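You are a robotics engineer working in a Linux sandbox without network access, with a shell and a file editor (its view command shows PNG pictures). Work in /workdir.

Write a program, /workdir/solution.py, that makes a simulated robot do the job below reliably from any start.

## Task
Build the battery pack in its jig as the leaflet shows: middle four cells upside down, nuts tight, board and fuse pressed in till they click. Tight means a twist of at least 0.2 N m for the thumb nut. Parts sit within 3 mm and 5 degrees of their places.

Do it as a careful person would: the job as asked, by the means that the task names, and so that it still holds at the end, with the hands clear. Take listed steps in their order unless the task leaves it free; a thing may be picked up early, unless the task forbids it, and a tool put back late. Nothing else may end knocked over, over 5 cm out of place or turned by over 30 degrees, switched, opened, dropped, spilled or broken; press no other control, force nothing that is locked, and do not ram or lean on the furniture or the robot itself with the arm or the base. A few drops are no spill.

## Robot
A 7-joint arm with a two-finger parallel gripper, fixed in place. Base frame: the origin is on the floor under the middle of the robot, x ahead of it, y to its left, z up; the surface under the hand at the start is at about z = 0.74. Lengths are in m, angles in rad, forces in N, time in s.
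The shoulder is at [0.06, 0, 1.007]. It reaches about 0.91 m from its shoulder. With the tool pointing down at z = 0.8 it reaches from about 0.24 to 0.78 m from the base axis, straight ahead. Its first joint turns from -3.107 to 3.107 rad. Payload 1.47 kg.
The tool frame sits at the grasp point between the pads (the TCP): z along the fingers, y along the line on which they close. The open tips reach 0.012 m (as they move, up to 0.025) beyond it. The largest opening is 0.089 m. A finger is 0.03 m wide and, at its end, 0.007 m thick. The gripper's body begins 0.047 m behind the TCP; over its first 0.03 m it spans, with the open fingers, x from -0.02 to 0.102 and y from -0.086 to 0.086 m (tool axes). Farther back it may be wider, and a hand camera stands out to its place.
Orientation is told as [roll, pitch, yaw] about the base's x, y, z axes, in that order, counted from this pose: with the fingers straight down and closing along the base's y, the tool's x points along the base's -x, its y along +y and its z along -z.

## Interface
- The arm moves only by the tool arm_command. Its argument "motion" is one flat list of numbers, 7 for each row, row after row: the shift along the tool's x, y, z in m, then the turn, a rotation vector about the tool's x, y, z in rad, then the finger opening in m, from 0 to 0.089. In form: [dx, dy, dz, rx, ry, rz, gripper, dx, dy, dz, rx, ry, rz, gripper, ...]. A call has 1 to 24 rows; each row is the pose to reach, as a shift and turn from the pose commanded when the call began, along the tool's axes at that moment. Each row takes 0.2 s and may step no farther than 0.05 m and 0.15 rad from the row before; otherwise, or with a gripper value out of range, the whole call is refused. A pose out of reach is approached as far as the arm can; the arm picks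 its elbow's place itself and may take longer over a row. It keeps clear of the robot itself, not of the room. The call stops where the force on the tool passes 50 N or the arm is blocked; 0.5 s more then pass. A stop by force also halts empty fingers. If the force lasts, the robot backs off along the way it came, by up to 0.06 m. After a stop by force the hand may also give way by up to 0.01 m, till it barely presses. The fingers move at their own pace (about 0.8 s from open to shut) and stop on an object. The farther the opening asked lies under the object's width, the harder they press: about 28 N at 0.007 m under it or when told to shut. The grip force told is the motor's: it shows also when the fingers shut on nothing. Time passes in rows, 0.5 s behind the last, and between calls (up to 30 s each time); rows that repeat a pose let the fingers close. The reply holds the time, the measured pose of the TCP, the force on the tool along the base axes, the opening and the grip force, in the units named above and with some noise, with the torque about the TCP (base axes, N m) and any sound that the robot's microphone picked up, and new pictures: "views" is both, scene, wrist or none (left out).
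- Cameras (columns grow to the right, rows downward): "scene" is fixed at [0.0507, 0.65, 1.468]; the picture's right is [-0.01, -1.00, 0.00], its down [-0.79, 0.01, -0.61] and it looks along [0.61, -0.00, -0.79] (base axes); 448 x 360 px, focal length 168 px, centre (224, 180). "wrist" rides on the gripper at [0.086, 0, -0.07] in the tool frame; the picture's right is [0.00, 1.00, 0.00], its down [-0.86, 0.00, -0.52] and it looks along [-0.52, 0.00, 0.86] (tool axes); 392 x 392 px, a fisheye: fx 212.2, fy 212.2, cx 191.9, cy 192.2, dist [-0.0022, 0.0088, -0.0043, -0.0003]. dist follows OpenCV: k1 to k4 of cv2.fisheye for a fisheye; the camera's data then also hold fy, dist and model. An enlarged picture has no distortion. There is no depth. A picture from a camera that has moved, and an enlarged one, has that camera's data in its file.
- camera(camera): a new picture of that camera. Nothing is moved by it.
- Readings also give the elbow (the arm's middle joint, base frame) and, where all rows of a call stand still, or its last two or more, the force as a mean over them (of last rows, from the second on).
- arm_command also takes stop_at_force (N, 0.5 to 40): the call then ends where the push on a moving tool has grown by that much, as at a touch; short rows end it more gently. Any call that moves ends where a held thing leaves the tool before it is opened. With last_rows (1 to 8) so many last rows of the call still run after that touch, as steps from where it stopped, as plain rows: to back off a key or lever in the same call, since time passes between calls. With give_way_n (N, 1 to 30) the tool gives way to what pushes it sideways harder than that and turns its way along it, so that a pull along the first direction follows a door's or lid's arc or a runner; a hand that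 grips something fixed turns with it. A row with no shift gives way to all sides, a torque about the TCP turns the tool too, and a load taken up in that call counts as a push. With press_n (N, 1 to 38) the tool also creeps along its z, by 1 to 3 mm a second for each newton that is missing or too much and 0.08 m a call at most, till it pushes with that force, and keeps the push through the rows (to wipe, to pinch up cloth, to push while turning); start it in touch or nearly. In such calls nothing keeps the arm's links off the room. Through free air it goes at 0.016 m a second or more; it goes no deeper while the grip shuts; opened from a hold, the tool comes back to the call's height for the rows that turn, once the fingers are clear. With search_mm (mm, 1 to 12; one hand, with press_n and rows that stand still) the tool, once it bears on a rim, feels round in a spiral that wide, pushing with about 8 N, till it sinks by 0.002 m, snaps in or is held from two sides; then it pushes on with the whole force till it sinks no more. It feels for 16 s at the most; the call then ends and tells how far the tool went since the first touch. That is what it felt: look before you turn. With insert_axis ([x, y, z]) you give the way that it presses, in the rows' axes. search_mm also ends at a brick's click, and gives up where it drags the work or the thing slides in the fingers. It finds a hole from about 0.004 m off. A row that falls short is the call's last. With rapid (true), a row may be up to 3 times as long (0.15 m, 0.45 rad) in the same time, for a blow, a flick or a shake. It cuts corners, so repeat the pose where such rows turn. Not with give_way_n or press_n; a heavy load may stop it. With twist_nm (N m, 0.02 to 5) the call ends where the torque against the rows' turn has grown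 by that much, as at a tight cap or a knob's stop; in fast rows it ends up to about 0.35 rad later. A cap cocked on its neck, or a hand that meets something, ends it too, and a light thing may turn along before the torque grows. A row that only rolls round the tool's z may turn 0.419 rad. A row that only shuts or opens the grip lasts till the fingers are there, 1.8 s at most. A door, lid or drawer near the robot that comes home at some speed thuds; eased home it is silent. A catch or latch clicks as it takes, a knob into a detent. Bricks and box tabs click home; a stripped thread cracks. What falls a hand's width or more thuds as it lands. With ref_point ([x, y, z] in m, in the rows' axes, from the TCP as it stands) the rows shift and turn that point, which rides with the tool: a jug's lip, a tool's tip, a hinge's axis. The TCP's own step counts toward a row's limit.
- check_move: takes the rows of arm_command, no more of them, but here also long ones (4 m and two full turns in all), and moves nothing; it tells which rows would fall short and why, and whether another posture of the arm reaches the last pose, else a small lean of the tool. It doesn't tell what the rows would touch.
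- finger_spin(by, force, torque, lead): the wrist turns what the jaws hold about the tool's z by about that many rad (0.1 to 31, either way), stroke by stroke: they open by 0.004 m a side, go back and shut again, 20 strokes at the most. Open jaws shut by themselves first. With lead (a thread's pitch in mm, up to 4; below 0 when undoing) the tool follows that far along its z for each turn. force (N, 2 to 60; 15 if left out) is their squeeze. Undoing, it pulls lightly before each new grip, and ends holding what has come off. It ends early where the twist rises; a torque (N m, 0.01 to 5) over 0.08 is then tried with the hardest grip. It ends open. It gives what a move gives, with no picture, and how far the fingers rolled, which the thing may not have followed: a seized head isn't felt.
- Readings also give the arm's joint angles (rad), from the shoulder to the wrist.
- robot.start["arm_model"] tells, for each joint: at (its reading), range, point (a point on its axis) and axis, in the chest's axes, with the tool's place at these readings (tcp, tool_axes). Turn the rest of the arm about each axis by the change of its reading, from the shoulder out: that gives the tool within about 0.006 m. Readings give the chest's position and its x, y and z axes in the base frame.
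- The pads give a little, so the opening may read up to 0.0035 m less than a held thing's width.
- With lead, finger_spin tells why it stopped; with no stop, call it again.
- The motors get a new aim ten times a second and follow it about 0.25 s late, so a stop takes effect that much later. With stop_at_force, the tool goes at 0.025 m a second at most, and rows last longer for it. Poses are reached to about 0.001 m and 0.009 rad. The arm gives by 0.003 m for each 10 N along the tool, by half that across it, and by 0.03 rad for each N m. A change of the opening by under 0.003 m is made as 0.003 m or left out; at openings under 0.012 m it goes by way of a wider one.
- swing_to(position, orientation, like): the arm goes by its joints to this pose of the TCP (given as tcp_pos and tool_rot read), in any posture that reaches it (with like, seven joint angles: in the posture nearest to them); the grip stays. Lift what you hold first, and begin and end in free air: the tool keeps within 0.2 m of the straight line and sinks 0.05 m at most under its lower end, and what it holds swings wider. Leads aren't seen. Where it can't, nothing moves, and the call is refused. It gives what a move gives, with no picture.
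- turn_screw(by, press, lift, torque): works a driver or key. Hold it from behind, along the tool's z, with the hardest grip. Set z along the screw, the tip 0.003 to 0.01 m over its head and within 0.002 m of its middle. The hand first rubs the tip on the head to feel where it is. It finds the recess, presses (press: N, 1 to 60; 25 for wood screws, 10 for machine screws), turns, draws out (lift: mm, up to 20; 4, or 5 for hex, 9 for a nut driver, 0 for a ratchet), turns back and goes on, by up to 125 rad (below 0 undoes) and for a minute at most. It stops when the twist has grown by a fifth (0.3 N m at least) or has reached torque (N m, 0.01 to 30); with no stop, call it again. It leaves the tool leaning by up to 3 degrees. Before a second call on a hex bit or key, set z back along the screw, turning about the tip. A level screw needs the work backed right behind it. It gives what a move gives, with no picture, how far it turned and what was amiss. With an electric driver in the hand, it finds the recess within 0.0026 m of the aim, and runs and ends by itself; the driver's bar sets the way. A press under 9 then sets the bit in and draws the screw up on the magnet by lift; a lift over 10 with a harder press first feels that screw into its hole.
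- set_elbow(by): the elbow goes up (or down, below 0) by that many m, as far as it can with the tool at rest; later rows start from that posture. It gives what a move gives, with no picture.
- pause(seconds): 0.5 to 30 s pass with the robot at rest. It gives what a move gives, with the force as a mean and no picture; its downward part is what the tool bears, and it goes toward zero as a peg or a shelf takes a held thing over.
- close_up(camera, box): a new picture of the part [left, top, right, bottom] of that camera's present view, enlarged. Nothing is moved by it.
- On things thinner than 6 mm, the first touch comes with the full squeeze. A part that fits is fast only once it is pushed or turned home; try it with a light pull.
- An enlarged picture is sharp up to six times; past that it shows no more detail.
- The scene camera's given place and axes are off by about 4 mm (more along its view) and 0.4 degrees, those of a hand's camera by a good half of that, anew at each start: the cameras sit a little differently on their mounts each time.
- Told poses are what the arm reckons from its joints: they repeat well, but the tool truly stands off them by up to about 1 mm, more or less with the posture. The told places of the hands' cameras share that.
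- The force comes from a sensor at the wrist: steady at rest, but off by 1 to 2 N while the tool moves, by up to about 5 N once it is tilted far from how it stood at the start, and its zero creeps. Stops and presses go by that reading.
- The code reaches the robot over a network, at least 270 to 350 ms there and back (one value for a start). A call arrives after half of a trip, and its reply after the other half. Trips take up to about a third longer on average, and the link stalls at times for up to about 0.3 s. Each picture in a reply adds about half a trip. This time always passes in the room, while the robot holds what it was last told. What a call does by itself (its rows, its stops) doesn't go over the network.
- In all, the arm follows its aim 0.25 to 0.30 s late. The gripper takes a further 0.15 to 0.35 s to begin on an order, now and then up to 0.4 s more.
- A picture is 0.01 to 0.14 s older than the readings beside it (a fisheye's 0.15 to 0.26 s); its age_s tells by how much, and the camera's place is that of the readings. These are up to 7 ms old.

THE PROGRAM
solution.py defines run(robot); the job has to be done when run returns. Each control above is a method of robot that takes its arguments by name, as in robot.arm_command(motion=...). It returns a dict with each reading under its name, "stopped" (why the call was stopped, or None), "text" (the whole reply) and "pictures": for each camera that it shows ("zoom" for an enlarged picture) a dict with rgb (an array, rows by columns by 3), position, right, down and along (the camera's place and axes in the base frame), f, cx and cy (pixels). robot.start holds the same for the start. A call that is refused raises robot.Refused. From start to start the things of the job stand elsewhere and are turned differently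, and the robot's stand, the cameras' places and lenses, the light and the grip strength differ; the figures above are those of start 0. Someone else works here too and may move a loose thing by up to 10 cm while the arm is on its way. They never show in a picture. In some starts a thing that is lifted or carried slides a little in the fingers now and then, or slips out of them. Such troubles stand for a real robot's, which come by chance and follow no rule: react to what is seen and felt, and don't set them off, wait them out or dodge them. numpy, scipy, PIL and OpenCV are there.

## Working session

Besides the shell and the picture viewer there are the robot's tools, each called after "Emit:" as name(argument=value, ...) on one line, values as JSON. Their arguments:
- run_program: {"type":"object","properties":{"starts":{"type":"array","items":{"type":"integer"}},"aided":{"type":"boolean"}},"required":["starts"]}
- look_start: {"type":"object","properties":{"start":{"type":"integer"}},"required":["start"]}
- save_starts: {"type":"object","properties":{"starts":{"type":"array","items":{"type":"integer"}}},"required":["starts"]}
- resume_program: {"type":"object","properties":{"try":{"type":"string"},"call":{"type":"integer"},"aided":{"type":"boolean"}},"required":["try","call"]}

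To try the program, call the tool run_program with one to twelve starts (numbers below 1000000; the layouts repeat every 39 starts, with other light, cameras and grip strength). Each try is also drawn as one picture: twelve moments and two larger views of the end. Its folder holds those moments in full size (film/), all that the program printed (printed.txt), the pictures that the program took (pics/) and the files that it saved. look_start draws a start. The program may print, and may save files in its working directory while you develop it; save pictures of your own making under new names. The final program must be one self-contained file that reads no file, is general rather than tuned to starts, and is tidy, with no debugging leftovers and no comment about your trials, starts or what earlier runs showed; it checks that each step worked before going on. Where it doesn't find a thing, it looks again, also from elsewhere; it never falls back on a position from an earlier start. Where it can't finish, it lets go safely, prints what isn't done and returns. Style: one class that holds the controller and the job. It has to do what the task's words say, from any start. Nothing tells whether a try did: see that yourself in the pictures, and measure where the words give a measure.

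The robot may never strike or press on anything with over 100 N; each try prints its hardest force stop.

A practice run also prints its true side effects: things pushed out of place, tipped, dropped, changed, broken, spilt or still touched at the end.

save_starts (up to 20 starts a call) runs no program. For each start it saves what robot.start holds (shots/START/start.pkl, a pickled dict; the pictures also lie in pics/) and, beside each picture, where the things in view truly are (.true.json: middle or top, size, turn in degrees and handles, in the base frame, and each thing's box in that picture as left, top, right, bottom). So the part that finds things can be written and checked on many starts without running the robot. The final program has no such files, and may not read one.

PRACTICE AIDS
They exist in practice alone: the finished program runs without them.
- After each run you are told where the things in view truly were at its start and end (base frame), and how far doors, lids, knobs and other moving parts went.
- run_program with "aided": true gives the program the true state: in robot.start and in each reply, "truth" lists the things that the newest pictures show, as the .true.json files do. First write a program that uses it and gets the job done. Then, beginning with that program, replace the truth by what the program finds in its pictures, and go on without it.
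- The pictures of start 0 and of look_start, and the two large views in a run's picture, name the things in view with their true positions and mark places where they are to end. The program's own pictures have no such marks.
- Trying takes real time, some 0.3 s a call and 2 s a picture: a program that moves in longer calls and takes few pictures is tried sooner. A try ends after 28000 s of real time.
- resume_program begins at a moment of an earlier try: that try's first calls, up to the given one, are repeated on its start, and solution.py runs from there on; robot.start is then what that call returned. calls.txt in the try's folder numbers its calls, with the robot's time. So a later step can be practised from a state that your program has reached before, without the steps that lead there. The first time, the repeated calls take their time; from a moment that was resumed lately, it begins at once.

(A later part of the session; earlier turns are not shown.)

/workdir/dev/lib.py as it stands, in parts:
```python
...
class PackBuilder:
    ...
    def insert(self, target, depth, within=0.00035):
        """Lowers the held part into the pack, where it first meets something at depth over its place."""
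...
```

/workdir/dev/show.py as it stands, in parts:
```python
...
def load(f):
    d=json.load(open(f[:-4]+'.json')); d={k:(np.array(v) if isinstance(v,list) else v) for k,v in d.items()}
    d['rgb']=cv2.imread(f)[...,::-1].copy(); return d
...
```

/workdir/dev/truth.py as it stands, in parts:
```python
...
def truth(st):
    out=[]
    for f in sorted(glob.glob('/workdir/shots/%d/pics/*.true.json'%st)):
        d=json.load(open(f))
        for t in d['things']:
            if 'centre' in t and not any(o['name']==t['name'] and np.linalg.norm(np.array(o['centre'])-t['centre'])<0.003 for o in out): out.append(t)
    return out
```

```bash
cd /workdir; cat src/4_arm.py src/5_see.py
```

```text
# ---------------------------------------------------------------- the job

CRUISE = TABLE + 0.135
HOVER = 0.06
ATTEMPTS = 5
SPARE = 0.013
MAP_STEP, MAP_REACH = 0.004, 1.1
FIXED = (LEAFLET, JIG, TRAY, REST)
ON_SURFACE = [0.01, 0.01, 0.0002, 0.002, 0.002, 0.2]
ANYHOW = [0.005, 0.005, 0.005, 0.1, 0.1, 0.2]
IN_PLACE = [0.0005, 0.0005, 0.0005, 0.004, 0.004, 0.01]


class PackBuilder:
    """Drives the arm, keeps a map of the things on the table and builds the pack.

    A step that doesn't work out raises RuntimeError and is then tried again.
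    """

    def __init__(self, robot):
        self.robot, self.arm = robot, arm_of(robot.start)
        self.things, self.shunned, self.avoided = [], [], []
        self.jig = self.held = self.grasp = None
        self.mat = np.zeros((round(2 * MAP_REACH / MAP_STEP),) * 2, bool)
        self.note(robot.start)
        self.aim, self.opening = self.tool, OPEN
        self.lens = robot.start["pictures"]["wrist"]
        self.mount, self.mount_error = inv(self.tool) @ camera_pose(self.lens), np.eye(4)

    # ------------------------------------------------------------ moving

    def note(self, reply):
        self.tool = pose(*reply["tcp_pos"])
        self.tool[:3, :3] = Rotation.from_euler("xyz", reply["tool_rot"]).as_matrix() @ FINGERS_DOWN
        self.joints, self.gap = np.array(reply["joint angles"]), reply["finger_gap"]
        if self.held:
            self.held.pose = self.tool @ inv(self.grasp.tool)
        return reply

    def call(self, control, **arguments):
        """Runs one of the robot's controls that move, and keeps track of the pose it then aims at."""
        try:
            reply = self.note(getattr(self.robot, control)(**arguments))
        except self.robot.Refused as refusal:
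            raise RuntimeError(f"{control} was refused: {refusal}") from None
        return reply

    def follow(self, way, **options):
        """Goes through these poses, a row for each. Gives the reply; "stopped" tells of a stop."""
        for first in range(0, len(way), 24):
            rows = [[*untwist(inv(self.aim) @ T), self.opening] for T in way[first:first + 24]]
            reply = self.call("arm_command", motion=np.ravel(rows).tolist(), **options)
            self.aim = way[first + len(rows) - 1]
            if reply["stopped"] or norm(self.aim[:3, 3] - self.tool[:3, 3]) > 0.002:
                self.aim = self.tool
            if reply["stopped"]:
                break
        if self.held and (self.gap < self.grasp.width - 0.005 or "left the tool" in (reply["stopped"] or "")):
            self.forget(self.held)
            name, self.held = self.held.part.name, None
            raise RuntimeError(f"the {name} slipped out of the fingers")
        return reply

    def line(self, start, goal, pace):
        step = untwist(inv(start) @ goal)
        count = int(np.ceil(max(norm(step[:3]) / pace, norm(step[3:]) / 0.12, 0.5)))
        return [start @ twist(step * k / count) for k in range(1, count + 1)]

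    def move(self, goal, pace=0.03):
        """Goes straight to a pose through free air."""
        for _ in range(2):
            stopped = self.follow(self.line(self.aim, goal, pace))["stopped"]
            if stopped or norm(goal[:3, 3] - self.tool[:3, 3]) < 0.002:
                break
        if stopped or norm(goal[:3, 3] - self.tool[:3, 3]) > 0.005:
            self.shunned.append(goal)
            raise RuntimeError(f"the arm didn't get where it should: {stopped}")

    def feel(self, goal, force=6, pace=0.003):
        """Goes straight to a pose, or till it touches something. Gives how far it stayed short."""
        self.follow(self.line(self.aim, goal, pace), stop_at_force=force)
        return norm(goal[:3, 3] - self.tool[:3, 3])

    def settle(self, goal, within=0.00035):
        """Comes at a pose anew till it is met closely, as the arm leaves out very small steps."""
        for attempt in range(7):
            error = np.r_[goal[:2, 3] - self.tool[:2, 3], 0]
            turn = untwist(goal @ inv(self.tool))[3:]
            if norm(error) < within * (1 + attempt / 8) and norm(turn) < 0.007:
                return
            offset = self.aim[:3, 3] - goal[:3, 3] if attempt else np.zeros(3)
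            aim = pose(*(offset + error * min(attempt, 1) / 3)) @ goal
            aside = pose(*(0.003 * np.sign(error)[:2]), 0.003) @ aim @ pose(yaw=0.02 * (-1) ** attempt)
            self.follow([aside, aside, aim, aim])

    def grip(self, opening):
        self.opening = float(np.clip(opening, 0, OPEN))
        self.follow([self.aim])

    def aloft(self, tool):
        """The pose over this one at which the hand and its load clear all but the leaflet."""
        tool = raised(tool, max(0.0, CRUISE - self.body(tool)[:, 2].min()))
        inward = np.r_[self.arm.points[0, :2] - tool[:2, 3], 0]
        for way in (0, 0.01, -0.01, 0.02, -0.02, 0.04, -0.04, 0.07, -0.07):
            shifted = pose(*inward / norm(inward) * way) @ tool
            if posture(self.arm, shifted) is not None:
                return shifted
        return tool

    def swing(self, goal, splits=3):
        """Goes to a pose by the joints, by way of further poses where the direct way isn't clear."""
        joints = posture(self.arm, goal)
        if joints is None:
            raise RuntimeError("a pose is out of reach")
        way = [forward(self.arm, angles)[0] for angles in np.linspace(self.joints, joints, 17)]
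        if self.is_clear(way[1:-1], 0.015):
            angles = Rotation.from_matrix(goal[:3, :3] @ FINGERS_DOWN).as_euler("xyz")
            try:
                reply = self.call("swing_to", position=goal[:3, 3].tolist(), orientation=angles.tolist(),
                                  like=joints.tolist())
            except RuntimeError:
                pass
            else:
                self.aim = self.tool if reply["stopped"] else goal
                if reply["stopped"]:
                    self.follow([self.aim])
                    raise RuntimeError(f"a swing was stopped: {reply['stopped']}")
                return
        if not splits:
            self.shunned.append(goal)
            raise RuntimeError("there is no clear way to a pose")
        middle, shoulder = way[8].copy(), self.arm.points[0, :2]
        out = (way[0][:2, 3] + goal[:2, 3]) / 2 - shoulder
        middle[:2, 3] = shoulder + out * np.clip(norm(out), 0.42, 0.52) / norm(out)
        middle[2, 3] = max(way[0][2, 3], goal[2, 3]) + 0.02
        self.swing(self.aloft(middle), splits - 1)
        self.swing(goal, splits - 1)

    def travel(self, goal):
        """Goes to a pose: straight where it is near and the way is clear, else up, across and down."""
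        near = apart(self.aim, goal) < 0.12 and angle_between(self.aim, goal) < 0.3
        if not (near and self.is_clear(self.line(self.aim, goal, 0.01), 0.006)):
            self.rise()
            self.swing(self.aloft(goal))
        if norm(untwist(inv(self.aim) @ goal)) > 1e-4:
            self.move(goal)

    def rise(self):
        over = self.aloft(self.aim)
        if over[2, 3] > self.aim[2, 3] + 0.005:
            self.move(over)

    # ------------------------------------------------------------ room for the hand

    def body(self, tool):
        """Points on the hand and on what it holds, with the tool at this pose."""
        points = list(hand_skin(round(self.gap, 3)))
        if self.held:
            points.append(apply(inv(self.grasp.tool), self.held.part.skin))
        return apply(tool, np.vstack(points))

    def room(self, points, own=None):
        """The least distance, up to 3 cm, of these points from the table and the things on the map."""
        least = min(0.03, points[:, 2].min() - TABLE)
        for thing in self.things:
            if thing is not own and thing is not self.held:
                ends = apply(thing.pose, thing.part.corners)
                near = points[((points > ends.min(0) - least) & (points < ends.max(0) + least)).all(1)]
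                if len(near):
                    near = apply(inv(thing.pose), near)
                    least = min(least, *[distance_to(solid, near).min() for solid in thing.part.solids])
        return least

    def is_clear(self, way, margin):
        return all(self.room(self.body(tool)) > margin for tool in way)

    def has_room(self, tool, width, spare, own=None):
        """Whether the hand, gripping this width and opened by spare, keeps clear of everything."""
        for gap in (width + spare, width):
            fingers, rest = (apply(tool, points) for points in hand_skin(round(gap, 3)))
            if self.room(fingers + [0, 0, 0.0015], own) < 0.002 or self.room(rest, own) < 0.007:
                return False
        return True

    def reaches(self, tool):
        """Whether the arm gets to this pose and to the one from which it comes down to it."""
        if any(apart(tool, bad) < 0.02 and angle_between(tool, bad) < 0.1 for bad in self.shunned):
            return False
        low = posture(self.arm, tool)
        high = None if low is None else posture(self.arm, raised(tool, HOVER))
        return high is not None and np.abs(high - low).max() < 0.8

    def equals(self, part, T):
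        """The poses that a part's symmetry makes the same as T."""
        return [T @ pose(yaw=yaw) for yaw in turns((part.symmetry or 24) if upright(T) else 1)]

    def ways_to_take(self, thing, grasps):
        """The poses of a thing, grasps and openings with which the hand can take it, best first."""
        for grasp, spare in product(grasps, (SPARE + 0.005, SPARE, SPARE - 0.006)):
            poses = sorted(self.equals(thing.part, thing.pose), key=lambda T: angle_between(T @ grasp.tool, self.aim))
            for T in poses:
                if self.reaches(T @ grasp.tool) and self.has_room(T @ grasp.tool, grasp.width, spare, thing):
                    yield T, grasp, min(spare, SPARE)

    def free_spots(self, size):
        """Places on the mat, in easy reach, with this much room around them; the roomiest first."""
        free = self.mat.astype(np.uint8)
        for thing in self.things:
            if thing is not self.held:
                corners = (apply(thing.pose, thing.part.corners)[:, 1::-1] + MAP_REACH) / MAP_STEP
                cv2.fillConvexPoly(free, cv2.convexHull(corners.astype(np.int32)), 0)
        for spot in self.avoided:
            cv2.circle(free, [int(v) for v in (spot[::-1] + MAP_REACH) / MAP_STEP], 3, 0, -1)
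        room = cv2.distanceTransform(free, cv2.DIST_L2, 5)[::5, ::5] * MAP_STEP
        spots, room = np.argwhere(room > size) * 5 * MAP_STEP - MAP_REACH, room[room > size]
        radius = norm(spots - self.arm.points[0, :2], axis=1)
        cost = 0.05 * norm(spots - self.jig.pose[:2, 3], axis=1) - np.minimum(room, 0.08)
        easy = (radius > 0.33) & (radius < 0.62)
        return spots[easy][cost[easy].argsort()][:60]

    # ------------------------------------------------------------ looking

    def view_of(self, picture):
        self.tool = camera_pose(picture) @ inv(self.mount)
        if self.held:
            self.held.pose = self.tool @ inv(self.grasp.tool)
        view = make_view(picture, camera_pose(picture) @ self.mount_error)
        view.blockers = [(None, self.tool, hand_solids(self.gap))]
        view.blockers += [(thing, thing.pose, thing.part.solids) for thing in self.things]
        return view

    def close_up(self, points):
        """An enlarged view of the place of these points."""
        pixels = project(make_view(self.lens, self.tool @ self.mount @ self.mount_error), points)
        size = len(self.lens["rgb"])
        half = np.clip(np.ptp(pixels, axis=0).max() / 2 + 10, size / 12, size / 2 - 30)
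        middle = np.clip((pixels.min(0) + pixels.max(0)) / 2, half, size - half)
        reply = self.robot.close_up(camera="wrist", box=[int(v) for v in (*middle - half, *middle + half)])
        return self.view_of(reply["pictures"]["zoom"])

    def viewpoint(self, target, heading, tilt, distance):
        """The tool's pose at which the camera looks at a point from this far."""
        tool = tool_pose(0, 0, 0, heading, tilt)
        return pose(*(target - apply(tool @ self.mount, [0, 0, distance]))) @ tool

    def covered(self, view):
        """The pixels that show the hand, its load or the fisheye's rim."""
        size = len(view.image)
        steps = np.arange(1.5, size, 4)
        pixels, eye = np.stack(np.meshgrid(steps, steps), -1), view.camera[:3, 3]
        far = apply(view.camera, 0.5 * rays(view, pixels))
        mask = norm(pixels - view.centre, axis=-1) > view.f[0]
        for thing, T, solids in view.blockers:
            if thing is None or thing is self.held:
                for solid in solids:
                    mask |= hides(solid, apply(inv(T), eye), apply(inv(T), far))
        mask = cv2.resize(mask.astype(np.uint8), (size, size), interpolation=cv2.INTER_NEAREST)
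        return cv2.dilate(mask, np.ones((7, 7), np.uint8)) > 0

    def look(self, picture=None):
        """Takes a picture and brings the map up to date with it."""
        view = self.view_of(picture or self.robot.camera(camera="wrist")["pictures"]["wrist"])
        view.plan = plan_of(view, self.covered(view))
        seen = np.argwhere(view.plan[::2, ::2] == MAT) * 2 * MM - PLAN_REACH + view.camera[:2, 3]
        self.mat[self.on_map(seen)] = True
        view.blockers = [entry for entry in view.blockers if not entry[0] or not self.is_loose(entry[0])]
        for part in SOUGHT:
            if part is not JIG or not self.jig:
                self.update(view, part)
                view.blockers += [(thing, thing.pose, part.solids) for thing in self.loose(part)]
        return view

    def on_map(self, places):
        return tuple(np.clip((places + MAP_REACH) / MAP_STEP, 0, len(self.mat) - 1).astype(int).T)

    def is_loose(self, thing):
        return not thing.in_pack and thing is not self.held

    def loose(self, part):
        return [thing for thing in self.things if thing.part is part and self.is_loose(thing)]

    def add(self, part, T, score=1.0):
        self.things.append(SimpleNamespace(part=part, pose=T, score=score, doubts=0, in_pack=False))
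        return self.things[-1]

    def forget(self, thing):
        self.things = [other for other in self.things if other is not thing]

    def update(self, view, part):
        """Moves, adds and drops the map's things of one kind by what a view shows."""
        found = []
        for score, T in candidates(view, part, TABLE + 0.018 * (part is LID), 0.45):
            T = self.grounded(view, part, T)
            anchors = apply(T, part.marks[0][0]) + [0, 0, 0.002]
            if (in_sight(view, anchors) & steep(view, anchors, 1.4)).mean() > 0.6 and not self.clashes(part, T):
                found.append((score, T))
        middle, size = part.corners.mean(0), np.ptp(part.corners, axis=0)[:2].max()
        for thing in self.loose(part):
            away = [norm(apply(T, middle) - apply(thing.pose, middle)) for _, T in found]
            if away and min(away) < max(0.012, 0.15 * size):
                score, T = found.pop(int(np.argmin(away)))
                if score > part.sure and (score > thing.score or min(away) > 0.0035):
                    thing.pose, thing.score = self.refined(view, thing, T), score
            elif part not in FIXED and (self.in_plain_sight(view, thing) or self.clashes(part, thing.pose)):
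                self.forget(thing)
                self.trace_('gone', thing)  #DBG
        for score, T in found:
            if score > part.sure:
                thing = self.add(part, T, score)
                thing.pose = self.refined(view, thing, T)
                self.trace_('new', thing)  #DBG
        for thing in sorted(self.loose(part), key=lambda thing: -thing.score)[1:] if part in FIXED else ():
            self.forget(thing)
        for lid in self.loose(LID) if part is LID else ():
            rest = (self.loose(REST) or [self.add(REST, lid.pose)])[0]
            rest.pose = lid.pose if apart(rest.pose, lid.pose) < 0.015 else rest.pose

    def clashes(self, part, T):
        """Whether a part at this pose would stand inside one of the big things that stay put."""
        if part in FIXED or part is LID:
            return False
        points = apply(T, part.skin)
        inside = [distance_to(solid, apply(inv(thing.pose), points)) < 0 for thing in self.things
                  if thing.part in FIXED and (thing.part, part) != (TRAY, CELL) for solid in thing.part.solids]
        return np.any(inside, 0).mean() > 0.15

    def refined(self, view, thing, T):
        return fit([view], thing, T, ON_SURFACE, 0.005)[0] if len(thing.part.skin) > 100 else T

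    def in_plain_sight(self, view, thing):
        points = apply(thing.pose, np.vstack([points for points, _ in thing.part.marks]))
        shown = on_plan(view, points[:, 0] + 1j * points[:, 1], points[:, 2]) > 0
        return (in_sight(view, points + [0, 0, 0.002], thing) & steep(view, points, 1.0) & shown).mean() > 0.95

    def grounded(self, view, part, T):
        """A pose on the table, moved along the line of sight onto what the thing lies on."""
        if part in FIXED or part is LID:
            return T
        eye, seen = view.camera[:3, 3], apply(T, part.marks[0][0]).mean(0)
        for carrier in [thing for kind in (LID, UPPER, TRAY, REST) if kind is not part for thing in self.loose(kind)]:
            middle, half, _ = carrier.part.solids[0]
            height = carrier.pose[2, 3] + middle[2] + half[2] - TABLE
            shift = (eye - seen) / (eye - seen)[2] * (0.004 if carrier.part is TRAY and part is CELL else height)
            if (np.abs(apply(inv(carrier.pose), seen + shift) - middle)[:2] < half[:2]).all():
                return pose(*shift) @ T
        return T

    def measure(self, thing):
        """Measures a loose thing in a close-up. Tells whether it is what the map takes it for."""
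        part, T = thing.part, thing.pose
        view, guesses = self.close_up(apply(T, part.corners)), [T]
        if part is SHORT_STRIP:
            guesses.append(T @ CROSSWISE)
        if part is LYING_CELL and not shows(view, apply(T, BAND), DARK):
            guesses = [T @ UPSIDE_DOWN]
        if part is LID:
            way = view.camera[:3, 3] - T[:3, 3]
            guesses = [pose(*way / way[2] * (TABLE + height - T[2, 3])) @ T for height in (0.018, 0)]
        T, share = max((fit([view], thing, guess, ON_SURFACE, reach) for guess in guesses for reach in (0.003, 0.007)),
                       key=lambda result: result[1])
        if share < 0.7:
            tilted, more = fit([view], thing, T, ANYHOW)
            T, share = (tilted, more) if more > share + 0.15 else (T, share)
        self.debug('measure', view, thing, T, share)  #DBG
        if share > 0.5:
            thing.pose, thing.score = T, 2.0
        return share > 0.5

    def check_hold(self):
        """Looks at the held thing and corrects where it is taken to sit in the fingers."""
        view = self.close_up(apply(self.held.pose, self.held.part.corners))
        pinch = self.tool @ pose(z=tip_of(self.gap) - 0.006)
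        slacks = ([0.0005, 0.0003, 0.0005, 0.003, 0.006, 0.004], [0.003, 0.0005, 0.004, 0.03, 0.1, 0.01])
        T, share = fit([view], self.held, self.held.pose, slacks[0], 0.002, pinch)
        for slide, turn in product((0, 0.005), (0, 8, -8)) if share < 0.75 else ():
            guess = raised(pinch @ pitch(turn) @ inv(pinch) @ self.held.pose, -slide)
            slipped, more = fit([view], self.held, guess, slacks[1], 0.004, pinch)
            T, share = (slipped, more) if more > share + 0.05 else (T, share)
        self.debug('hold', view, self.held, T, share, pinch)  #DBG
        self.held.pose, self.grasp = T, SimpleNamespace(tool=inv(T) @ self.tool, width=self.grasp.width)
        return share > 0.4

    def sits(self, thing, target):
        """Whether a close-up shows a thing at its place in the pack."""
        view = self.close_up(apply(target, thing.part.corners))
        T, share = fit([view], thing, target, IN_PLACE, 0.0015)
        self.debug('sits', view, thing, T, share)  #DBG
        return share > 0.5 and norm(T[:3, 3] - target[:3, 3]) < 0.002

    def survey(self, wide=False):
        """Looks over the table from a fan of places; wide, also from others, near and far."""
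        shoulder = self.arm.points[0, :2]
        out = self.jig.pose[:2, 3] - shoulder
        fan = [(turn, 0.52, 1.02, 20) for turn in (40, 20, 0, -20, -40)]
        if wide:
            fan = [(turn, radius, 0.98, tilt) for radius, tilt, turns_ in (
                (0.56, 20, range(-60, 61, 20)), (0.34, 0, range(70, -71, -28))) for turn in turns_]
        if wrap(self.joints[0] - np.arctan2(out[1], out[0])) < 0:
            fan.reverse()
        for turn, radius, height, tilt in fan:
            azimuth = np.arctan2(out[1], out[0]) + np.radians(turn)
            tool = tool_pose(*shoulder + radius * np.array([np.cos(azimuth), np.sin(azimuth)]), height, azimuth, tilt)
            self.look_from(tool)

    def look_from(self, tool):
        if self.reaches(tool) and self.is_clear([tool], 0.025):
            with suppress(RuntimeError):
                self.travel(tool)
            self.look()

    def find_jig(self):
        """Looks for the jig, first where the mat shows, then farther and farther round."""
        self.look(self.lens)
        shoulder, searched = self.arm.points[0, :2], False
        for turn in (0, -20, 20, 0, -45, 45, -80, 80):
            known = [thing.pose[:2, 3] for thing in self.loose(JIG)] or np.argwhere(self.mat) * MAP_STEP - MAP_REACH
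            out = (np.mean(known, 0) if len(known) else self.tool[:2, 3]) - shoulder
            azimuth = np.arctan2(out[1], out[0]) + np.radians(turn if searched or not self.loose(JIG) else 0)
            searched = bool(self.loose(JIG))
            self.look_from(tool_pose(*shoulder + 0.44 * np.array([np.cos(azimuth), np.sin(azimuth)]), 1.05, azimuth, 26))
            if self.loose(JIG) and self.loose(LEAFLET):
                return
        if not self.loose(JIG):
            raise RuntimeError("the jig isn't to be seen")

    def calibrate(self):
        """Measures the jig from several sides, and with it how the camera sits on its mount."""
        jig = self.loose(JIG)[0]
        middle, views = apply(jig.pose, [0, 0, 0.03]), []
        out = middle[:2] - self.arm.points[0, :2]
        self.mount_error = np.eye(4)
        for turn, tilt in ((-2.7, 0), (-1.6, 0), (0, 30), (0, -12), (1.6, 0), (2.7, 0)):
            tool = self.viewpoint(middle, np.arctan2(out[1], out[0]) + turn, tilt, 0.25)
            if self.reaches(tool) and self.is_clear([tool], 0.02):
                self.travel(tool)
                views.append(self.close_up(apply(jig.pose, grid((-112, 112), (-28, 28), [26]))))
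        T, error, share = fit_mount(views, jig)
        for view in views[2:3]: self.debug('jig', view, jig, T, share)  #DBG
        if len(views) < 3 or share < 0.4:
            raise RuntimeError("the jig couldn't be measured")
        self.things = [thing for thing in self.things if thing.part in FIXED and thing.part is not REST]
        self.jig, self.mount_error, jig.pose, jig.in_pack = jig, error, T, True
```

```bash
cd /workdir; cat src/6_job.py src/9_dev.py
```

```text
    # ------------------------------------------------------------ handling

    def find(self, *parts):
        """The loose things of these kinds, the surest first; looks round if none is beyond doubt."""
        for search in range(3):
            known = sorted((thing for part in parts for thing in self.loose(part)),
                           key=lambda thing: (thing.doubts, -thing.score))
            if known and known[0].doubts <= search + 1:
                return [thing for thing in known if thing.doubts == known[0].doubts]
            if search < 2:
                self.grip(OPEN)
                self.survey(wide=search > 0)
        raise RuntimeError(f"no {parts[0].name} is to be seen")

    def confirm(self, thing):
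        """Makes sure from where the hand is that a thing lies where the map has it, and measures it."""
        self.look()
        if not any(other is thing for other in self.things):
            raise RuntimeError(f"the {thing.part.name} isn't where it was")
        if not self.measure(thing):
            thing.doubts += 1
            raise RuntimeError(f"the {thing.part.name} doesn't look like one from near by")

    def take(self, thing, grasps):
        """Picks a thing up. Tells whether there was room for one of these grasps."""
        for looks in range(5):
            way = next(self.ways_to_take(thing, grasps), None)
            if way is None:
                return False
            thing.pose, grasp, spare = way
            tool = thing.pose @ grasp.tool
            if looks and apart(self.aim, tool) < 0.015 and angle_between(self.aim, tool) < 0.3:
                break
            self.opening = max(self.opening, 0.05)
            self.travel(raised(tool, HOVER))
            self.confirm(thing)
        else:
            raise RuntimeError(f"the {thing.part.name} doesn't stay put")
        self.opening = grasp.width + spare
        self.follow(self.line(self.aim, raised(tool, HOVER), 0.03) + self.line(raised(tool, HOVER), raised(tool, 0.03), 0.008))
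        if self.feel(tool) > 0.002:
            self.move(raised(self.aim, HOVER))
            raise RuntimeError(f"the fingers met something on their way down to the {thing.part.name}")
        self.grip(grasp.width - 0.008)
        if not -0.0045 < self.gap - grasp.width < 0.003:
            self.grip(grasp.width + spare)
            self.move(raised(self.aim, HOVER))
            raise RuntimeError(f"the fingers didn't close on the {thing.part.name}")
        seen = untwist(inv(self.tool) @ thing.pose @ grasp.tool)
        centred = grasp.tool @ twist(-seen * [1, 0, 1, 0, 1, 0])
        self.held, self.grasp = thing, SimpleNamespace(tool=centred, width=grasp.width)
        self.move(raised(self.aim, 0.025), 0.008)
        self.rise()
        return True

    def let_go(self, spare=0.01):
        """Opens the fingers a little and draws them up off the thing."""
        thing, self.held = self.held, None
        self.grip(self.grasp.width + spare)
        self.move(raised(self.aim, 0.02), 0.01)
        return thing

    def set_down(self, part, then):
        """Sets the held thing on a free spot of the mat as this part, so that a grasp of then fits it."""
        self.check_hold()
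        for _ in range(4):
            T = next(self.places_for(part, then), None)
            if T is None:
                break
            self.travel(raised(T @ self.grasp.tool, HOVER))
            self.look()
            self.check_hold()
            tool = T @ self.grasp.tool
            if self.has_room(tool, self.grasp.width, 0.01) and self.room(apply(raised(T, 0.01), part.skin)) > 0.009:
                self.move(raised(tool, 0.03))
                if self.feel(raised(tool, -0.002), 3, 0.002) < 0.006:
                    thing = self.let_go()
                    thing.part, thing.pose, thing.doubts = part, T, 0
                    return thing
                self.move(raised(tool, HOVER))
            self.avoided.append(T[:2, 3])
        raise RuntimeError(f"there is no free spot for the {part.name}")

    def places_for(self, part, then):
        size = norm(apply(part.rest, part.corners)[:, :2], axis=1).max()
        for spot in self.free_spots(size + 0.012):
            poses = [pose(*spot, TABLE, yaw) @ part.rest for yaw in turns(12)]
            for T in sorted(poses, key=lambda T: angle_between(T @ self.grasp.tool, self.aim)):
                grasps = [(raised(T, 0.002), self.grasp)] + [(T, grasp) for grasp in then[:1]]
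                if all(self.reaches(at @ grasp.tool) and self.has_room(at @ grasp.tool, grasp.width, SPARE + 0.01)
                       for at, grasp in grasps):
                    yield T

    def fetch(self, thing, grasps):
        """Takes a thing with one of these grasps; where none fits, it first moves it to a free spot."""
        if self.take(thing, grasps):
            return
        if not self.take(thing, thing.part.rough + thing.part.grasps):
            self.inspect(thing)
            raise RuntimeError(f"there is no room to take the {thing.part.name}")
        self.set_down(thing.part, grasps)
        if not self.take(thing, grasps):
            raise RuntimeError(f"there is no room to take the {thing.part.name}")

    def inspect(self, thing):
        """Goes to look at a thing from above."""
        middle = apply(thing.pose, thing.part.corners.mean(0))
        tools = [self.viewpoint(middle, heading_of(self.aim) + turn, tilt, 0.22)
                 for tilt in (15, 0, 30, 45) for turn in sorted(wrap(turns(12)), key=abs)]
        tool = next((tool for tool in tools if self.reaches(tool) and self.is_clear([tool], 0.015)), None)
        if tool is None:
            raise RuntimeError(f"the {thing.part.name} can't be looked at")
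        self.opening = max(self.opening, 0.05)
        self.travel(tool)
        self.confirm(thing)

    def seat(self, x, y, z, yaw=0.0):
        return self.jig.pose @ pose(x * MM, y * MM, z * MM, yaw)

    def way_in(self, target):
        """The pose of the held part in the pack, and how far over it the fingers have to let go."""
        ways = []
        for T in self.equals(self.held.part, target):
            tool = T @ self.grasp.tool
            if self.reaches(tool):
                drop = next((drop for drop in np.arange(0, 0.02, MM)
                             if self.has_room(raised(tool, drop), self.grasp.width, 0.006)), None)
                if drop is not None:
                    ways.append((drop + 0.001 * abs(posture(self.arm, tool)[6]), len(ways), T, drop))
        if not ways:
            raise RuntimeError(f"there is no way to put the {self.held.part.name} in")
        return min(ways)[2:]

    def insert(self, target, depth, within=0.00035):
        """Lowers the held part into the pack, where it first meets something at depth over its place."""
        self.check_hold()
        target, drop = self.way_in(target)
        for attempt in range(3):
            self.travel(raised(target @ self.grasp.tool, depth + 0.008))
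            if not self.check_hold():
                raise RuntimeError(f"the {self.held.part.name} doesn't sit in the fingers as it should")
            over = raised(target @ self.grasp.tool, depth + 0.008)
            self.move(over)
            self.settle(over, within)
            short = self.feel(raised(self.aim, drop - depth - 0.008))
            print('   insert', self.held.part.name, 'drop', drop, 'short', round(short, 4))  #DBG
            if short > 0.003:
                self.search()
                short = self.held.pose[2, 3] - target[2, 3] - drop
                print('   searched', round(short, 4))  #DBG
            if short < 0.003:
                return target
            self.move(raised(self.aim, depth + 0.008 - drop - short), 0.008)
        raise RuntimeError(f"the {self.held.part.name} doesn't go in")

    def search(self, force=8):
        self.follow([self.aim] * 5, press_n=force, search_mm=4, insert_axis=(-self.aim[2, :3]).tolist())
        self.aim = self.tool

    def leave(self, target):
        """Lets go of a part in the pack and checks that it sits at its place."""
        thing = self.let_go(0.006)
        thing.pose, thing.in_pack = target, True
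        self.opening = max(self.opening, 0.05)
        self.move(raised(self.aim, 0.04))
        return self.sits(thing, target)

    # ------------------------------------------------------------ the steps

    def get_ready(self):
        self.find_jig()
        self.calibrate()
        self.survey()

    def next_cell(self, grasps):
        """A cell to go on with: one that lies, else one that stands outside the tray, else any."""
        cells = self.find(CELL, LYING_CELL)
        cells.sort(key=lambda cell: (cell.part is CELL, cell.pose[2, 3] > TABLE + 0.002, apart(cell.pose, self.jig.pose)))
        return next((cell for cell in cells if cell.part is LYING_CELL or any(self.ways_to_take(cell, grasps))), cells[0])

    def set_cell(self, x, y):
        turned = abs(x) < 25
        cell = self.next_cell(PLUS_END if turned else CELL.grasps)
        if cell.part is CELL and turned:
            self.fetch(cell, PLUS_END)
            self.set_down(LYING_CELL, MINUS_END)
        if cell.part is LYING_CELL:
            self.fetch(cell, MINUS_END if turned else PLUS_END)
        else:
            self.fetch(cell, CELL.grasps)
        target = self.insert(self.seat(x, y, 6) @ (UPSIDE_DOWN if turned else np.eye(4)), 0.07, 0.001)
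        self.leave(target)

    def set_part(self, part, x, z, depth):
        self.fetch(self.find(part)[0], part.grasps)
        self.leave(self.insert(self.seat(x, 0, z), depth))

    def set_nut(self, x):
        self.fetch(self.find(NUT)[0], NUT.grasps)
        self.insert(self.seat(x, 0, 91), 0.002)
        nut = self.held
        self.follow([self.aim @ pose(yaw=0.3 * k) for k in range(1, 8)], press_n=5, twist_nm=0.15)
        self.held = None
        for _ in range(5):
            reply = self.call("finger_spin", by=31, lead=1.0, torque=0.35)
            pass  #DBG
            self.aim = self.tool
            if reply["stopped"]:
                break
        self.grip(0.018)
        self.follow([self.aim @ pose(yaw=0.03 * k) for k in range(1, 15)], twist_nm=0.3)
        self.held = nut
        self.leave(self.seat(x, 0, 83))

    def press(self, tool):
        """Presses with the shut fingertips on what lies under this pose. Tells whether it clicked."""
        self.grip(0)
        self.travel(raised(tool, 0.02))
        self.feel(raised(tool, -0.01), 4)
        for force in (15, 28, 40):
            reply = self.follow(self.line(self.aim, raised(self.aim, -0.024), 0.002), stop_at_force=force)
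            print('   press', force, reply['tcp_pos'], reply['contact_force'], reply['text'].splitlines()[-2:])  #DBG
            if "click" in reply["text"]:
                break
        self.move(raised(self.aim, 0.03))
        return "click" in reply["text"]

    def set_board(self):
        self.fetch(self.find(BOARD)[0], BOARD.grasps)
        seat = self.seat(12.5, 0, 83)
        self.insert(raised(seat, 0.005), 0.008)
        self.leave(seat)
        self.press(seat @ tool_pose(-0.011, 0, 0.0188 + tip_of(0), heading_of(inv(seat) @ self.aim)))
        self.sits(self.things[[t.part for t in self.things].index(BOARD)], seat)

    def set_fuse(self):
        self.fetch(self.find(FUSE)[0], FUSE.grasps)
        seat = self.seat(27, 0, 91.3)
        self.insert(raised(seat, 0.001), 0.0055)
        self.leave(seat)
        self.press(seat @ tool_pose(0, 0, 0.019 + tip_of(0), np.pi / 2))

    def steps(self):
        return [("finding the jig and the parts", self.get_ready),
                *[(f"cell {k + 1}", self.set_cell, x, y) for k, (x, y) in enumerate(POCKETS)],
                ("upper cell holder", self.set_part, UPPER, 0, 64, 0.030),
                ("long strip", self.set_part, LONG_STRIP, -25, 76, 0.003),
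                ("short strip", self.set_part, SHORT_STRIP, 50, 76, 0.003),
                ("lid", self.set_part, LID, 0, 78, 0.019),
                *[(f"nut {k + 1}", self.set_nut, x) for k, x in enumerate(STUDS)],
                ("circuit board", self.set_board),
                ("fuse", self.set_fuse)]

    def recover(self):
        if self.held:
            self.rise()
            self.set_down(self.held.part, [])
        self.rise()
        self.grip(OPEN)
        self.look()

    def build(self, steps):
        for name, step, *arguments in steps:
            for attempt in range(ATTEMPTS):
                try:
                    if attempt:
                        self.recover()
                    step(*arguments)
                    break
                except RuntimeError as trouble:
                    print(f"{name}: {trouble}")
            else:
                print("Not done:", name)
                return False
        return True


def run(robot):
    builder = PackBuilder(robot)
    builder.build(builder.steps())


# ================================================================ DEV HARNESS
import pickle, base64, zlib, time, traceback
np.set_printoptions(suppress=True, linewidth=200, precision=4)
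RESUME = None
LAST = None
HOOK = None
PARTS = {p.name: p for p in SOUGHT}


class Proxy:
    def __init__(s, robot, n=0):
        s.r, s.n, s.t, s.truth = robot, n, 0, None
        s.start, s.Refused = robot.start, robot.Refused
        s.log = open('log.txt', 'w'); s.tf = open('truth.pkl', 'wb')

    def __getattr__(s, name):
        def f(**kw):
            try:
                r = getattr(s.r, name)(**kw)
            except s.Refused as e:
                print('  REFUSED', s.n, name, str(e)[:200]); raise
            s.n += 1
            s.t = r.get('t', s.t)
            if r.get('truth') and r.get('pictures'): s.truth = r['truth']; pickle.dump((s.n, s.truth), s.tf); s.tf.flush()
            o = {k: v for k, v in kw.items() if k != 'motion'}
            if 'motion' in kw: o['rows'] = len(kw['motion']) // 7; o['last'] = np.round(kw['motion'][-7:], 4).tolist()
            if name == 'swing_to': o = {k: np.round(v, 3).tolist() for k, v in o.items()}
            keys = {k: v for k, v in r.items() if k not in ('text', 'pictures', 'truth', 'elbow', 'chest position', 'chest axes', 'ft_torque') and not k.startswith('joints allow') and v is not None}
            s.log.write(f'{s.n} {name} {o} -> {keys}\n'); s.log.flush()
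            extra = {k: (v[:75] if k == 'stopped' else v) for k, v in keys.items() if not k.startswith('stopped in') and k not in ('t', 'tcp_pos', 'tool_rot', 'contact_force', 'finger_gap', 'gripper_force', 'joint angles', 'mean force')}
            if extra and 'tcp_pos' in r and not (len(extra) == 1 and 'changed by as much' in str(r.get('stopped'))): print(f'  [{s.n}] {name}', r['tcp_pos'], 'F', r['contact_force'], 'gap', r['finger_gap'], str(extra)[:330])
            return r
        return f


def debug(self, tag, view, thing, T, share, frame=None):
    P = self.robot
    d = untwist(inv(frame if frame is not None else pose(*thing.pose[:3, 3])) @ T @ inv(thing.pose) @ (frame if frame is not None else pose(*thing.pose[:3, 3])))
    msg = f'  [{P.n}] {tag} {thing.part.name} share {share:.2f} change {(d[:3] * 1000).round(1)} {np.degrees(d[3:]).round(1)}'
    mid = apply(T, thing.part.corners.mean(0))
    msg += f' at {mid.round(4)}'
    truth = P.truth['things'] if isinstance(P.truth, dict) else P.truth
    if truth:
        best = min(truth, key=lambda t: norm(np.array(t.get('centre', [9, 9, 9])) - mid))
        e = mid - best.get('centre', [9, 9, 9])
        if norm(e) < 0.03: msg += f" | vs {best['name'][:12]} {(e * 1000).round(1)} tilt {best.get('tilt')}"
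    FULL.write(msg + '\n'); FULL.flush()
    if share < 0.7 or tag in ('sits', 'jig') or np.abs(d[:3]).max() > 0.003: print(msg)
    im = cv2.resize((view.image[..., ::-1] * 255).astype(np.uint8), None, fx=2, fy=2, interpolation=cv2.INTER_CUBIC)
    local, normals, found = trace(view, thing, T, 0.0005)
    if len(local):
        miss = misses(view, T, local, normals)[0]
        for (u, v), ok in zip(project(view, apply(T, local)), found & (np.abs(miss) < 0.6 + view.f[0] / 1000)):
            cv2.circle(im, (int(u * 2 + 1), int(v * 2 + 1)), 1, (255, 0, 255) if ok else (0, 255, 255), -1)
    cv2.imwrite(f'd{P.n:04d}_{tag}_{len(glob_(P.n, tag))}.jpg', im)
    pickle.dump(dict(camera=view.camera, part=thing.part.name, T=T, before=thing.pose, tool=self.tool, gap=self.gap, n=P.n, tag=tag,
                     things=[(t.part.name, t.pose, t is thing) for t in self.things]), FITS); FITS.flush()


def glob_(n, tag):
    import glob
    return glob.glob(f'd{n:04d}_{tag}_*.jpg')


def trace_(self, tag, thing):
    self.robot.log.write(f'# {tag} {thing.part.name} {thing.score:.2f} {thing.pose[:3, 3].round(3)} {np.degrees(yaw_of(thing.pose)):.0f}\n')


PackBuilder.debug, PackBuilder.trace_ = debug, trace_


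def save(b, k):
    st = {a: v for a, v in vars(b).items() if a not in ('robot', 'things', 'jig', 'held')}
    st['things'] = [dict(vars(t), part=t.part.name) for t in b.things]
    st['jig'] = next((i for i, t in enumerate(b.things) if t is b.jig), None)
    st['held'] = next((i for i, t in enumerate(b.things) if t is b.held), None)
    st['lens'] = dict(b.lens, rgb=np.zeros_like(b.lens['rgb']))
    open(f'state{k:02d}.bin', 'wb').write(zlib.compress(pickle.dumps((k, b.robot.n, st))))


def run(robot):
    global FITS, FULL
    FULL = open('fits.txt', 'w')
    FITS = open('fits.pkl', 'wb')
    first = 0
    if RESUME:
        first, n, st = pickle.loads(zlib.decompress(base64.b64decode(RESUME)))
        b = PackBuilder.__new__(PackBuilder)
        vars(b).update(st)
        b.robot = Proxy(robot, n)
        b.things = [SimpleNamespace(**{'doubts': 0, **t, 'part': PARTS[t['part']]}) for t in st['things']]
        b.jig, b.held = (None if st[a] is None else b.things[st[a]] for a in ('jig', 'held'))
        vars(b).setdefault('avoided', [])
    else:
        b = PackBuilder(Proxy(robot))
    if HOOK:
        return HOOK(b)
    steps = b.steps()
    for k in range(first, len(steps) if LAST is None else LAST + 1):
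        save(b, k)
        print(f'== step {k} {steps[k][0]} call {b.robot.n} t {b.robot.t} cpu {time.process_time():.0f}')
        if not b.build(steps[k:k + 1]):
            break
    else:
        save(b, k + 1)
    print(f'== end call {b.robot.n} t {b.robot.t} cpu {time.process_time():.0f}')
    for t in b.things:
        if not t.in_pack: print('   map', t.part.name, round(t.score, 2), t.pose[:3, 3].round(3), round(np.degrees(yaw_of(t.pose)))) if LAST == 0 and (t.part is not CELL or t.pose[2, 3] < 0.742) else 0
    print('   cells', len(b.loose(CELL)))
```

```bash
cd /workdir; cat mk.py build.sh dev/ed.py dev/h1.py ov.py; cat dev/off.py dev/truth.py; ls; ls runs* 2>/dev/null | head -30; ls dev
```

```text
#!/usr/bin/env python3
"mk.py [--from RUN STEP] [--last K] [--hook FILE] : dev build"
import sys,glob,base64,pickle,zlib,subprocess
sys.path.insert(0,'/workdir/dev')
from show import rundir
a=sys.argv[1:]
lib=''.join(open(f).read() for f in sorted(glob.glob('/workdir/src/[1-6]_*.py')))
open('/workdir/dev/lib.py','w').write(lib)
s=lib+open('/workdir/src/9_dev.py').read()
if '--from' in a:
    i=a.index('--from'); run=rundir(a[i+1])
    raw=open('%s/state%02d.bin'%(run,int(a[i+2])),'rb').read()
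    print('resume',run.split('/')[-1],'call',pickle.loads(zlib.decompress(raw))[1])
    s=s.replace('RESUME = None','RESUME = %r'%base64.b64encode(raw))
if '--last' in a: s=s.replace('LAST = None','LAST = %d'%int(a[a.index('--last')+1]))
if '--once' in a: s=s.replace('ATTEMPTS = 5','ATTEMPTS = 1')
if '--hook' in a: s+='\n'+open(a[a.index('--hook')+1]).read()+'\nHOOK = hook\n'
open('/workdir/solution.py','w').write(s); compile(s,'solution.py','exec'); print('ok',len(s.splitlines()))
#!/bin/bash
# ./build.sh [final|lib]
cd /workdir
case "$1" in
 final) cat src/[1-6]_*.py | grep -v '#DBG' > solution.py ;;
 lib) cat src/[1-6]_*.py > dev/lib.py ;;
 *) cat src/[1-6]_*.py src/9_dev.py > solution.py; cat src/[1-6]_*.py > dev/lib.py ;;
esac
python3 -m py_compile solution.py && wc -l solution.py
def ed(path,*pairs):
    p='/workdir/src/'+path; s=open(p).read()
    for a,b in zip(pairs[::2],pairs[1::2]):
        assert s.count(a)==1,(path,s.count(a),a[:80])
        s=s.replace(a,b)
    open(p,'w').write(s)
def rep(path,start,end,new):
    "replace from start up to (not including) end"
    p='/workdir/src/'+path; s=open(p).read()
    assert s.count(start)==1,(path,s.count(start),start)
    a=s.index(start); b=s.index(end,a+1) if end else len(s)
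    open(p,'w').write(s[:a]+new+s[b:])
def hook(b):
    steps = b.steps()
    for k in (14, 15, 16, 19, 20):
        save(b, k)
        print(f'== step {k} {steps[k][0]} call {b.robot.n} t {b.robot.t}')
        b.build(steps[k:k + 1])
    b.rise(); b.robot.camera(camera='wrist')
#!/usr/bin/env python3
"ov.py RUN cols scale n... : overlays (dNNNN) or pictures (pNNN) by call number"
import sys,glob,cv2; sys.path.insert(0,'/workdir/dev')
from show import grid
from show import pic_of,rundir
run=rundir(sys.argv[1]); fs=[]
for a in sys.argv[4:]:
    if a[0]=='p': fs+=[pic_of(run)[int(a[1:])]]
    elif a.isdigit(): fs+=sorted(glob.glob('%s/d%04d_*.jpg'%(run,int(a))))
    else: fs+=sorted(glob.glob('%s/d*_%s_*.jpg'%(run,a)))
ims=[cv2.resize(cv2.imread(f),(784,784),interpolation=cv2.INTER_CUBIC)[...,::-1] for f in fs]
grid(ims,'/workdir/pics/a.png',int(sys.argv[2]),float(sys.argv[3]),[f.split('/')[-1][:-4] for f in fs])
import sys,pickle,time,glob,re; sys.path.insert(0,'/workdir/dev')
import lib
from lib import *
from show import grid as mont, load, pic_of
np.set_printoptions(suppress=True,linewidth=200,precision=3)
from show import rundir
class Fake:
    Refused=KeyError
    def __init__(s,start): s.start=start
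def builder(run):
    st=int(run.split('start')[-1])
    start=pickle.load(open('/workdir/shots/%d/start.pkl'%st,'rb'))
    b=PackBuilder(Fake(start)); b.debug=lambda *a,**k:None; b.trace_=lambda tag,t:print('   ',tag,t.part.name,round(t.score,2),t.pose[:3,3].round(3))
    return b
def planimg(plan):
    cols={0:(0,0,0),MAT:(60,130,90),GREY:(200,200,200),DARK:(50,50,50),RED:(255,0,0),ORANGE:(255,140,0),YELLOW:(255,255,0),BLUE:(0,0,255),TEAL:(0,220,220),OTHER:(255,0,255)}
    im=np.zeros(plan.shape+(3,),np.uint8)
    for k,c in cols.items(): im[plan==k]=c
    return im[::-1,::-1].copy()

import zlib
PARTS={p.name:p for p in SOUGHT}
def state(run,k):
    run=rundir(run)
    b=builder(run); first,n,st=pickle.loads(zlib.decompress(open('%s/state%02d.bin'%(run,k),'rb').read()))
    vars(b).update(st)
    b.things=[SimpleNamespace(**{'doubts':0,**t,'part':PARTS[t['part']]}) for t in st['things']]
    b.jig,b.held=(None if st[a] is None else b.things[st[a]] for a in ('jig','held'))
    return b
def mapimg(b,s=800):
    im=np.zeros((900,900,3),np.uint8)+40
    px=lambda p:(int(700-p[1]*s),int(780-p[0]*s))
    for p in np.argwhere(b.mat)*MAP_STEP-MAP_REACH: cv2.circle(im,px(p),2,(50,110,80),-1)
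    for t in b.things:
        cv2.polylines(im,[cv2.convexHull(np.array([px(p) for p in apply(t.pose,t.part.corners)]))],True,(255,255,255))
        if t.part is not CELL: cv2.putText(im,t.part.name[:6],px(t.pose[:3,3]),0,0.4,(255,255,0))
    for r in (0.33,0.62): cv2.circle(im,px((0.06,0)),int(r*s),(120,120,255))
    return im,px

def fits(run):
    f=open(rundir(run)+'/fits.pkl','rb'); out=[]
    while True:
        try: out.append(pickle.load(f))
        except EOFError: return out
def fitview(run,e):
    "view and thing of a recorded fit"
    pic=load(pic_of(rundir(run))[e['n']]); view=make_view(pic,e['camera'])
    things=[SimpleNamespace(part=PARTS[p],pose=T,own=o) for p,T,o in e['things']]
    view.blockers=[(None,e['tool'],hand_solids(e['gap']))]+[(t,t.pose,t.part.solids) for t in things]
    return view,next(t for t in things if t.own)
import json,glob,numpy as np
def truth(st):
    out=[]
    for f in sorted(glob.glob('/workdir/shots/%d/pics/*.true.json'%st)):
        d=json.load(open(f))
        for t in d['things']:
            if 'centre' in t and not any(o['name']==t['name'] and np.linalg.norm(np.array(o['centre'])-t['centre'])<0.003 for o in out): out.append(t)
    return out
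__pycache__
build.sh
dev
mk.py
mont.py
ov.py
pics
runs
shots
solution.py
src
start0
002_start1
003_start0
004_start0
005_start0
006_start0
007_start0
008_start1
008_start2
008_start3
008_start4
009_start0
010_start0
011_start0
012_start0
013_start0
base.py
c1.py
c2.py
c3.py
c4.py
cal0.pkl
e1.py
e2.py
e3.py
ed.py
h1.py
lib.py
meas.py
off.py
show.py
t1.py
t2.py
t3.py
t4.py
t5.py
t6.py
t7.py
t8.py
t9.py
truth.py
v0.py
```

```bash
cd /workdir; cat > dev/lay.py <<'E'
import sys; sys.path.insert(0,'/workdir/dev')
from truth import *
for st in range(20):
    T=truth(st); s=''
    for t in T:
        c=np.array(t['centre']); r=np.hypot(c[0]-0.06,c[1])
        if r>0.66 and 'leaf' not in t['name']: s+=f" | {t['name'][:10]} r{r:.2f} z{c[2]:.3f}"
    print(st,len(T),s)
E
python3 dev/lay.py; python3 -c "
import json;d=json.load(open('/workdir/shots/4/pics/000_scene.true.json'));print([ (t['name'],t.get('centre'),t.get('turn'),t.get('tilt')) for t in d['things']])"
```

```text
0 16  | round cell r0.67 z0.779
1 16  | round cell r0.67 z0.775
2 16  | round cell r0.75 z0.775
3 16  | round cell r0.68 z0.779
4 16  | round cell r0.68 z0.779 | round cell r0.71 z0.779 | round cell r0.70 z0.779 | round cell r0.68 z0.779 | round cell r0.67 z0.779 | round cell r0.75 z0.779 | round cell r0.74 z0.779 | round cell r0.72 z0.779 | round cell r0.71 z0.779 | clamp lid r0.71 z0.760
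5 16 
6 16 
7 16  | round cell r0.68 z0.775
8 16  | round cell r0.67 z0.779 | round cell r0.69 z0.779 | long coppe r0.66 z0.750
9 16  | round cell r0.77 z0.775
10 16  | round cell r0.79 z0.775 | round cell r0.68 z0.779 | round cell r0.67 z0.779 | short copp r0.71 z0.750 | clamp lid r0.66 z0.760
11 16  | round cell r0.71 z0.775 | upper cell r0.67 z0.747 | clamp lid r0.70 z0.760
12 16  | round cell r0.68 z0.779 | round cell r0.71 z0.779 | round cell r0.68 z0.779
13 16  | round cell r0.69 z0.779 | round cell r0.72 z0.779 | round cell r0.69 z0.779 | round cell r0.67 z0.779 | round cell r0.75 z0.779 | round cell r0.72 z0.779 | round cell r0.70 z0.779 | round cell r0.67 z0.779 | upper cell r0.68 z0.747
14 16  | round cell r0.70 z0.775
15 16  | round cell r0.75 z0.775 | fused circ r0.69 z0.749
16 16  | round cell r0.68 z0.779 | round cell r0.82 z0.775 | round cell r0.69 z0.779
17 16 
18 16  | round cell r0.83 z0.775
19 16  | round cell r0.81 z0.775 | round cell r0.66 z0.779 | long coppe r0.68 z0.750
[('round cell', [0.327, 0.622, 0.779], None, 0), ('round cell', [0.353, 0.589, 0.779], None, 0), ('round cell', [0.38, 0.557, 0.779], None, 0), ('round cell', [0.406, 0.524, 0.779], None, 0), ('round cell', [0.36, 0.648, 0.779], None, 0), ('round cell', [0.386, 0.616, 0.779], None, 0), ('round cell', [0.412, 0.583, 0.779], None, 0), ('round cell', [0.439, 0.55, 0.779], None, 0), ('round cell', [0.392, 0.675, 0.779], None, 0), ('round cell', [0.419, 0.642, 0.779], None, 0), ('round cell', [0.445, 0.609, 0.779], None, 0), ('round cell', [0.471, 0.577, 0.779], None, 0), ('upper cell holder', [0.588, 0.082, 0.747], None, 0), ('long copper strip', [0.454, 0.324, 0.75], None, 0), ('short copper strip', [0.651, 0.247, 0.75], None, 0), ('clamp lid', [0.762, 0.125, 0.76], None, 0)]
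```

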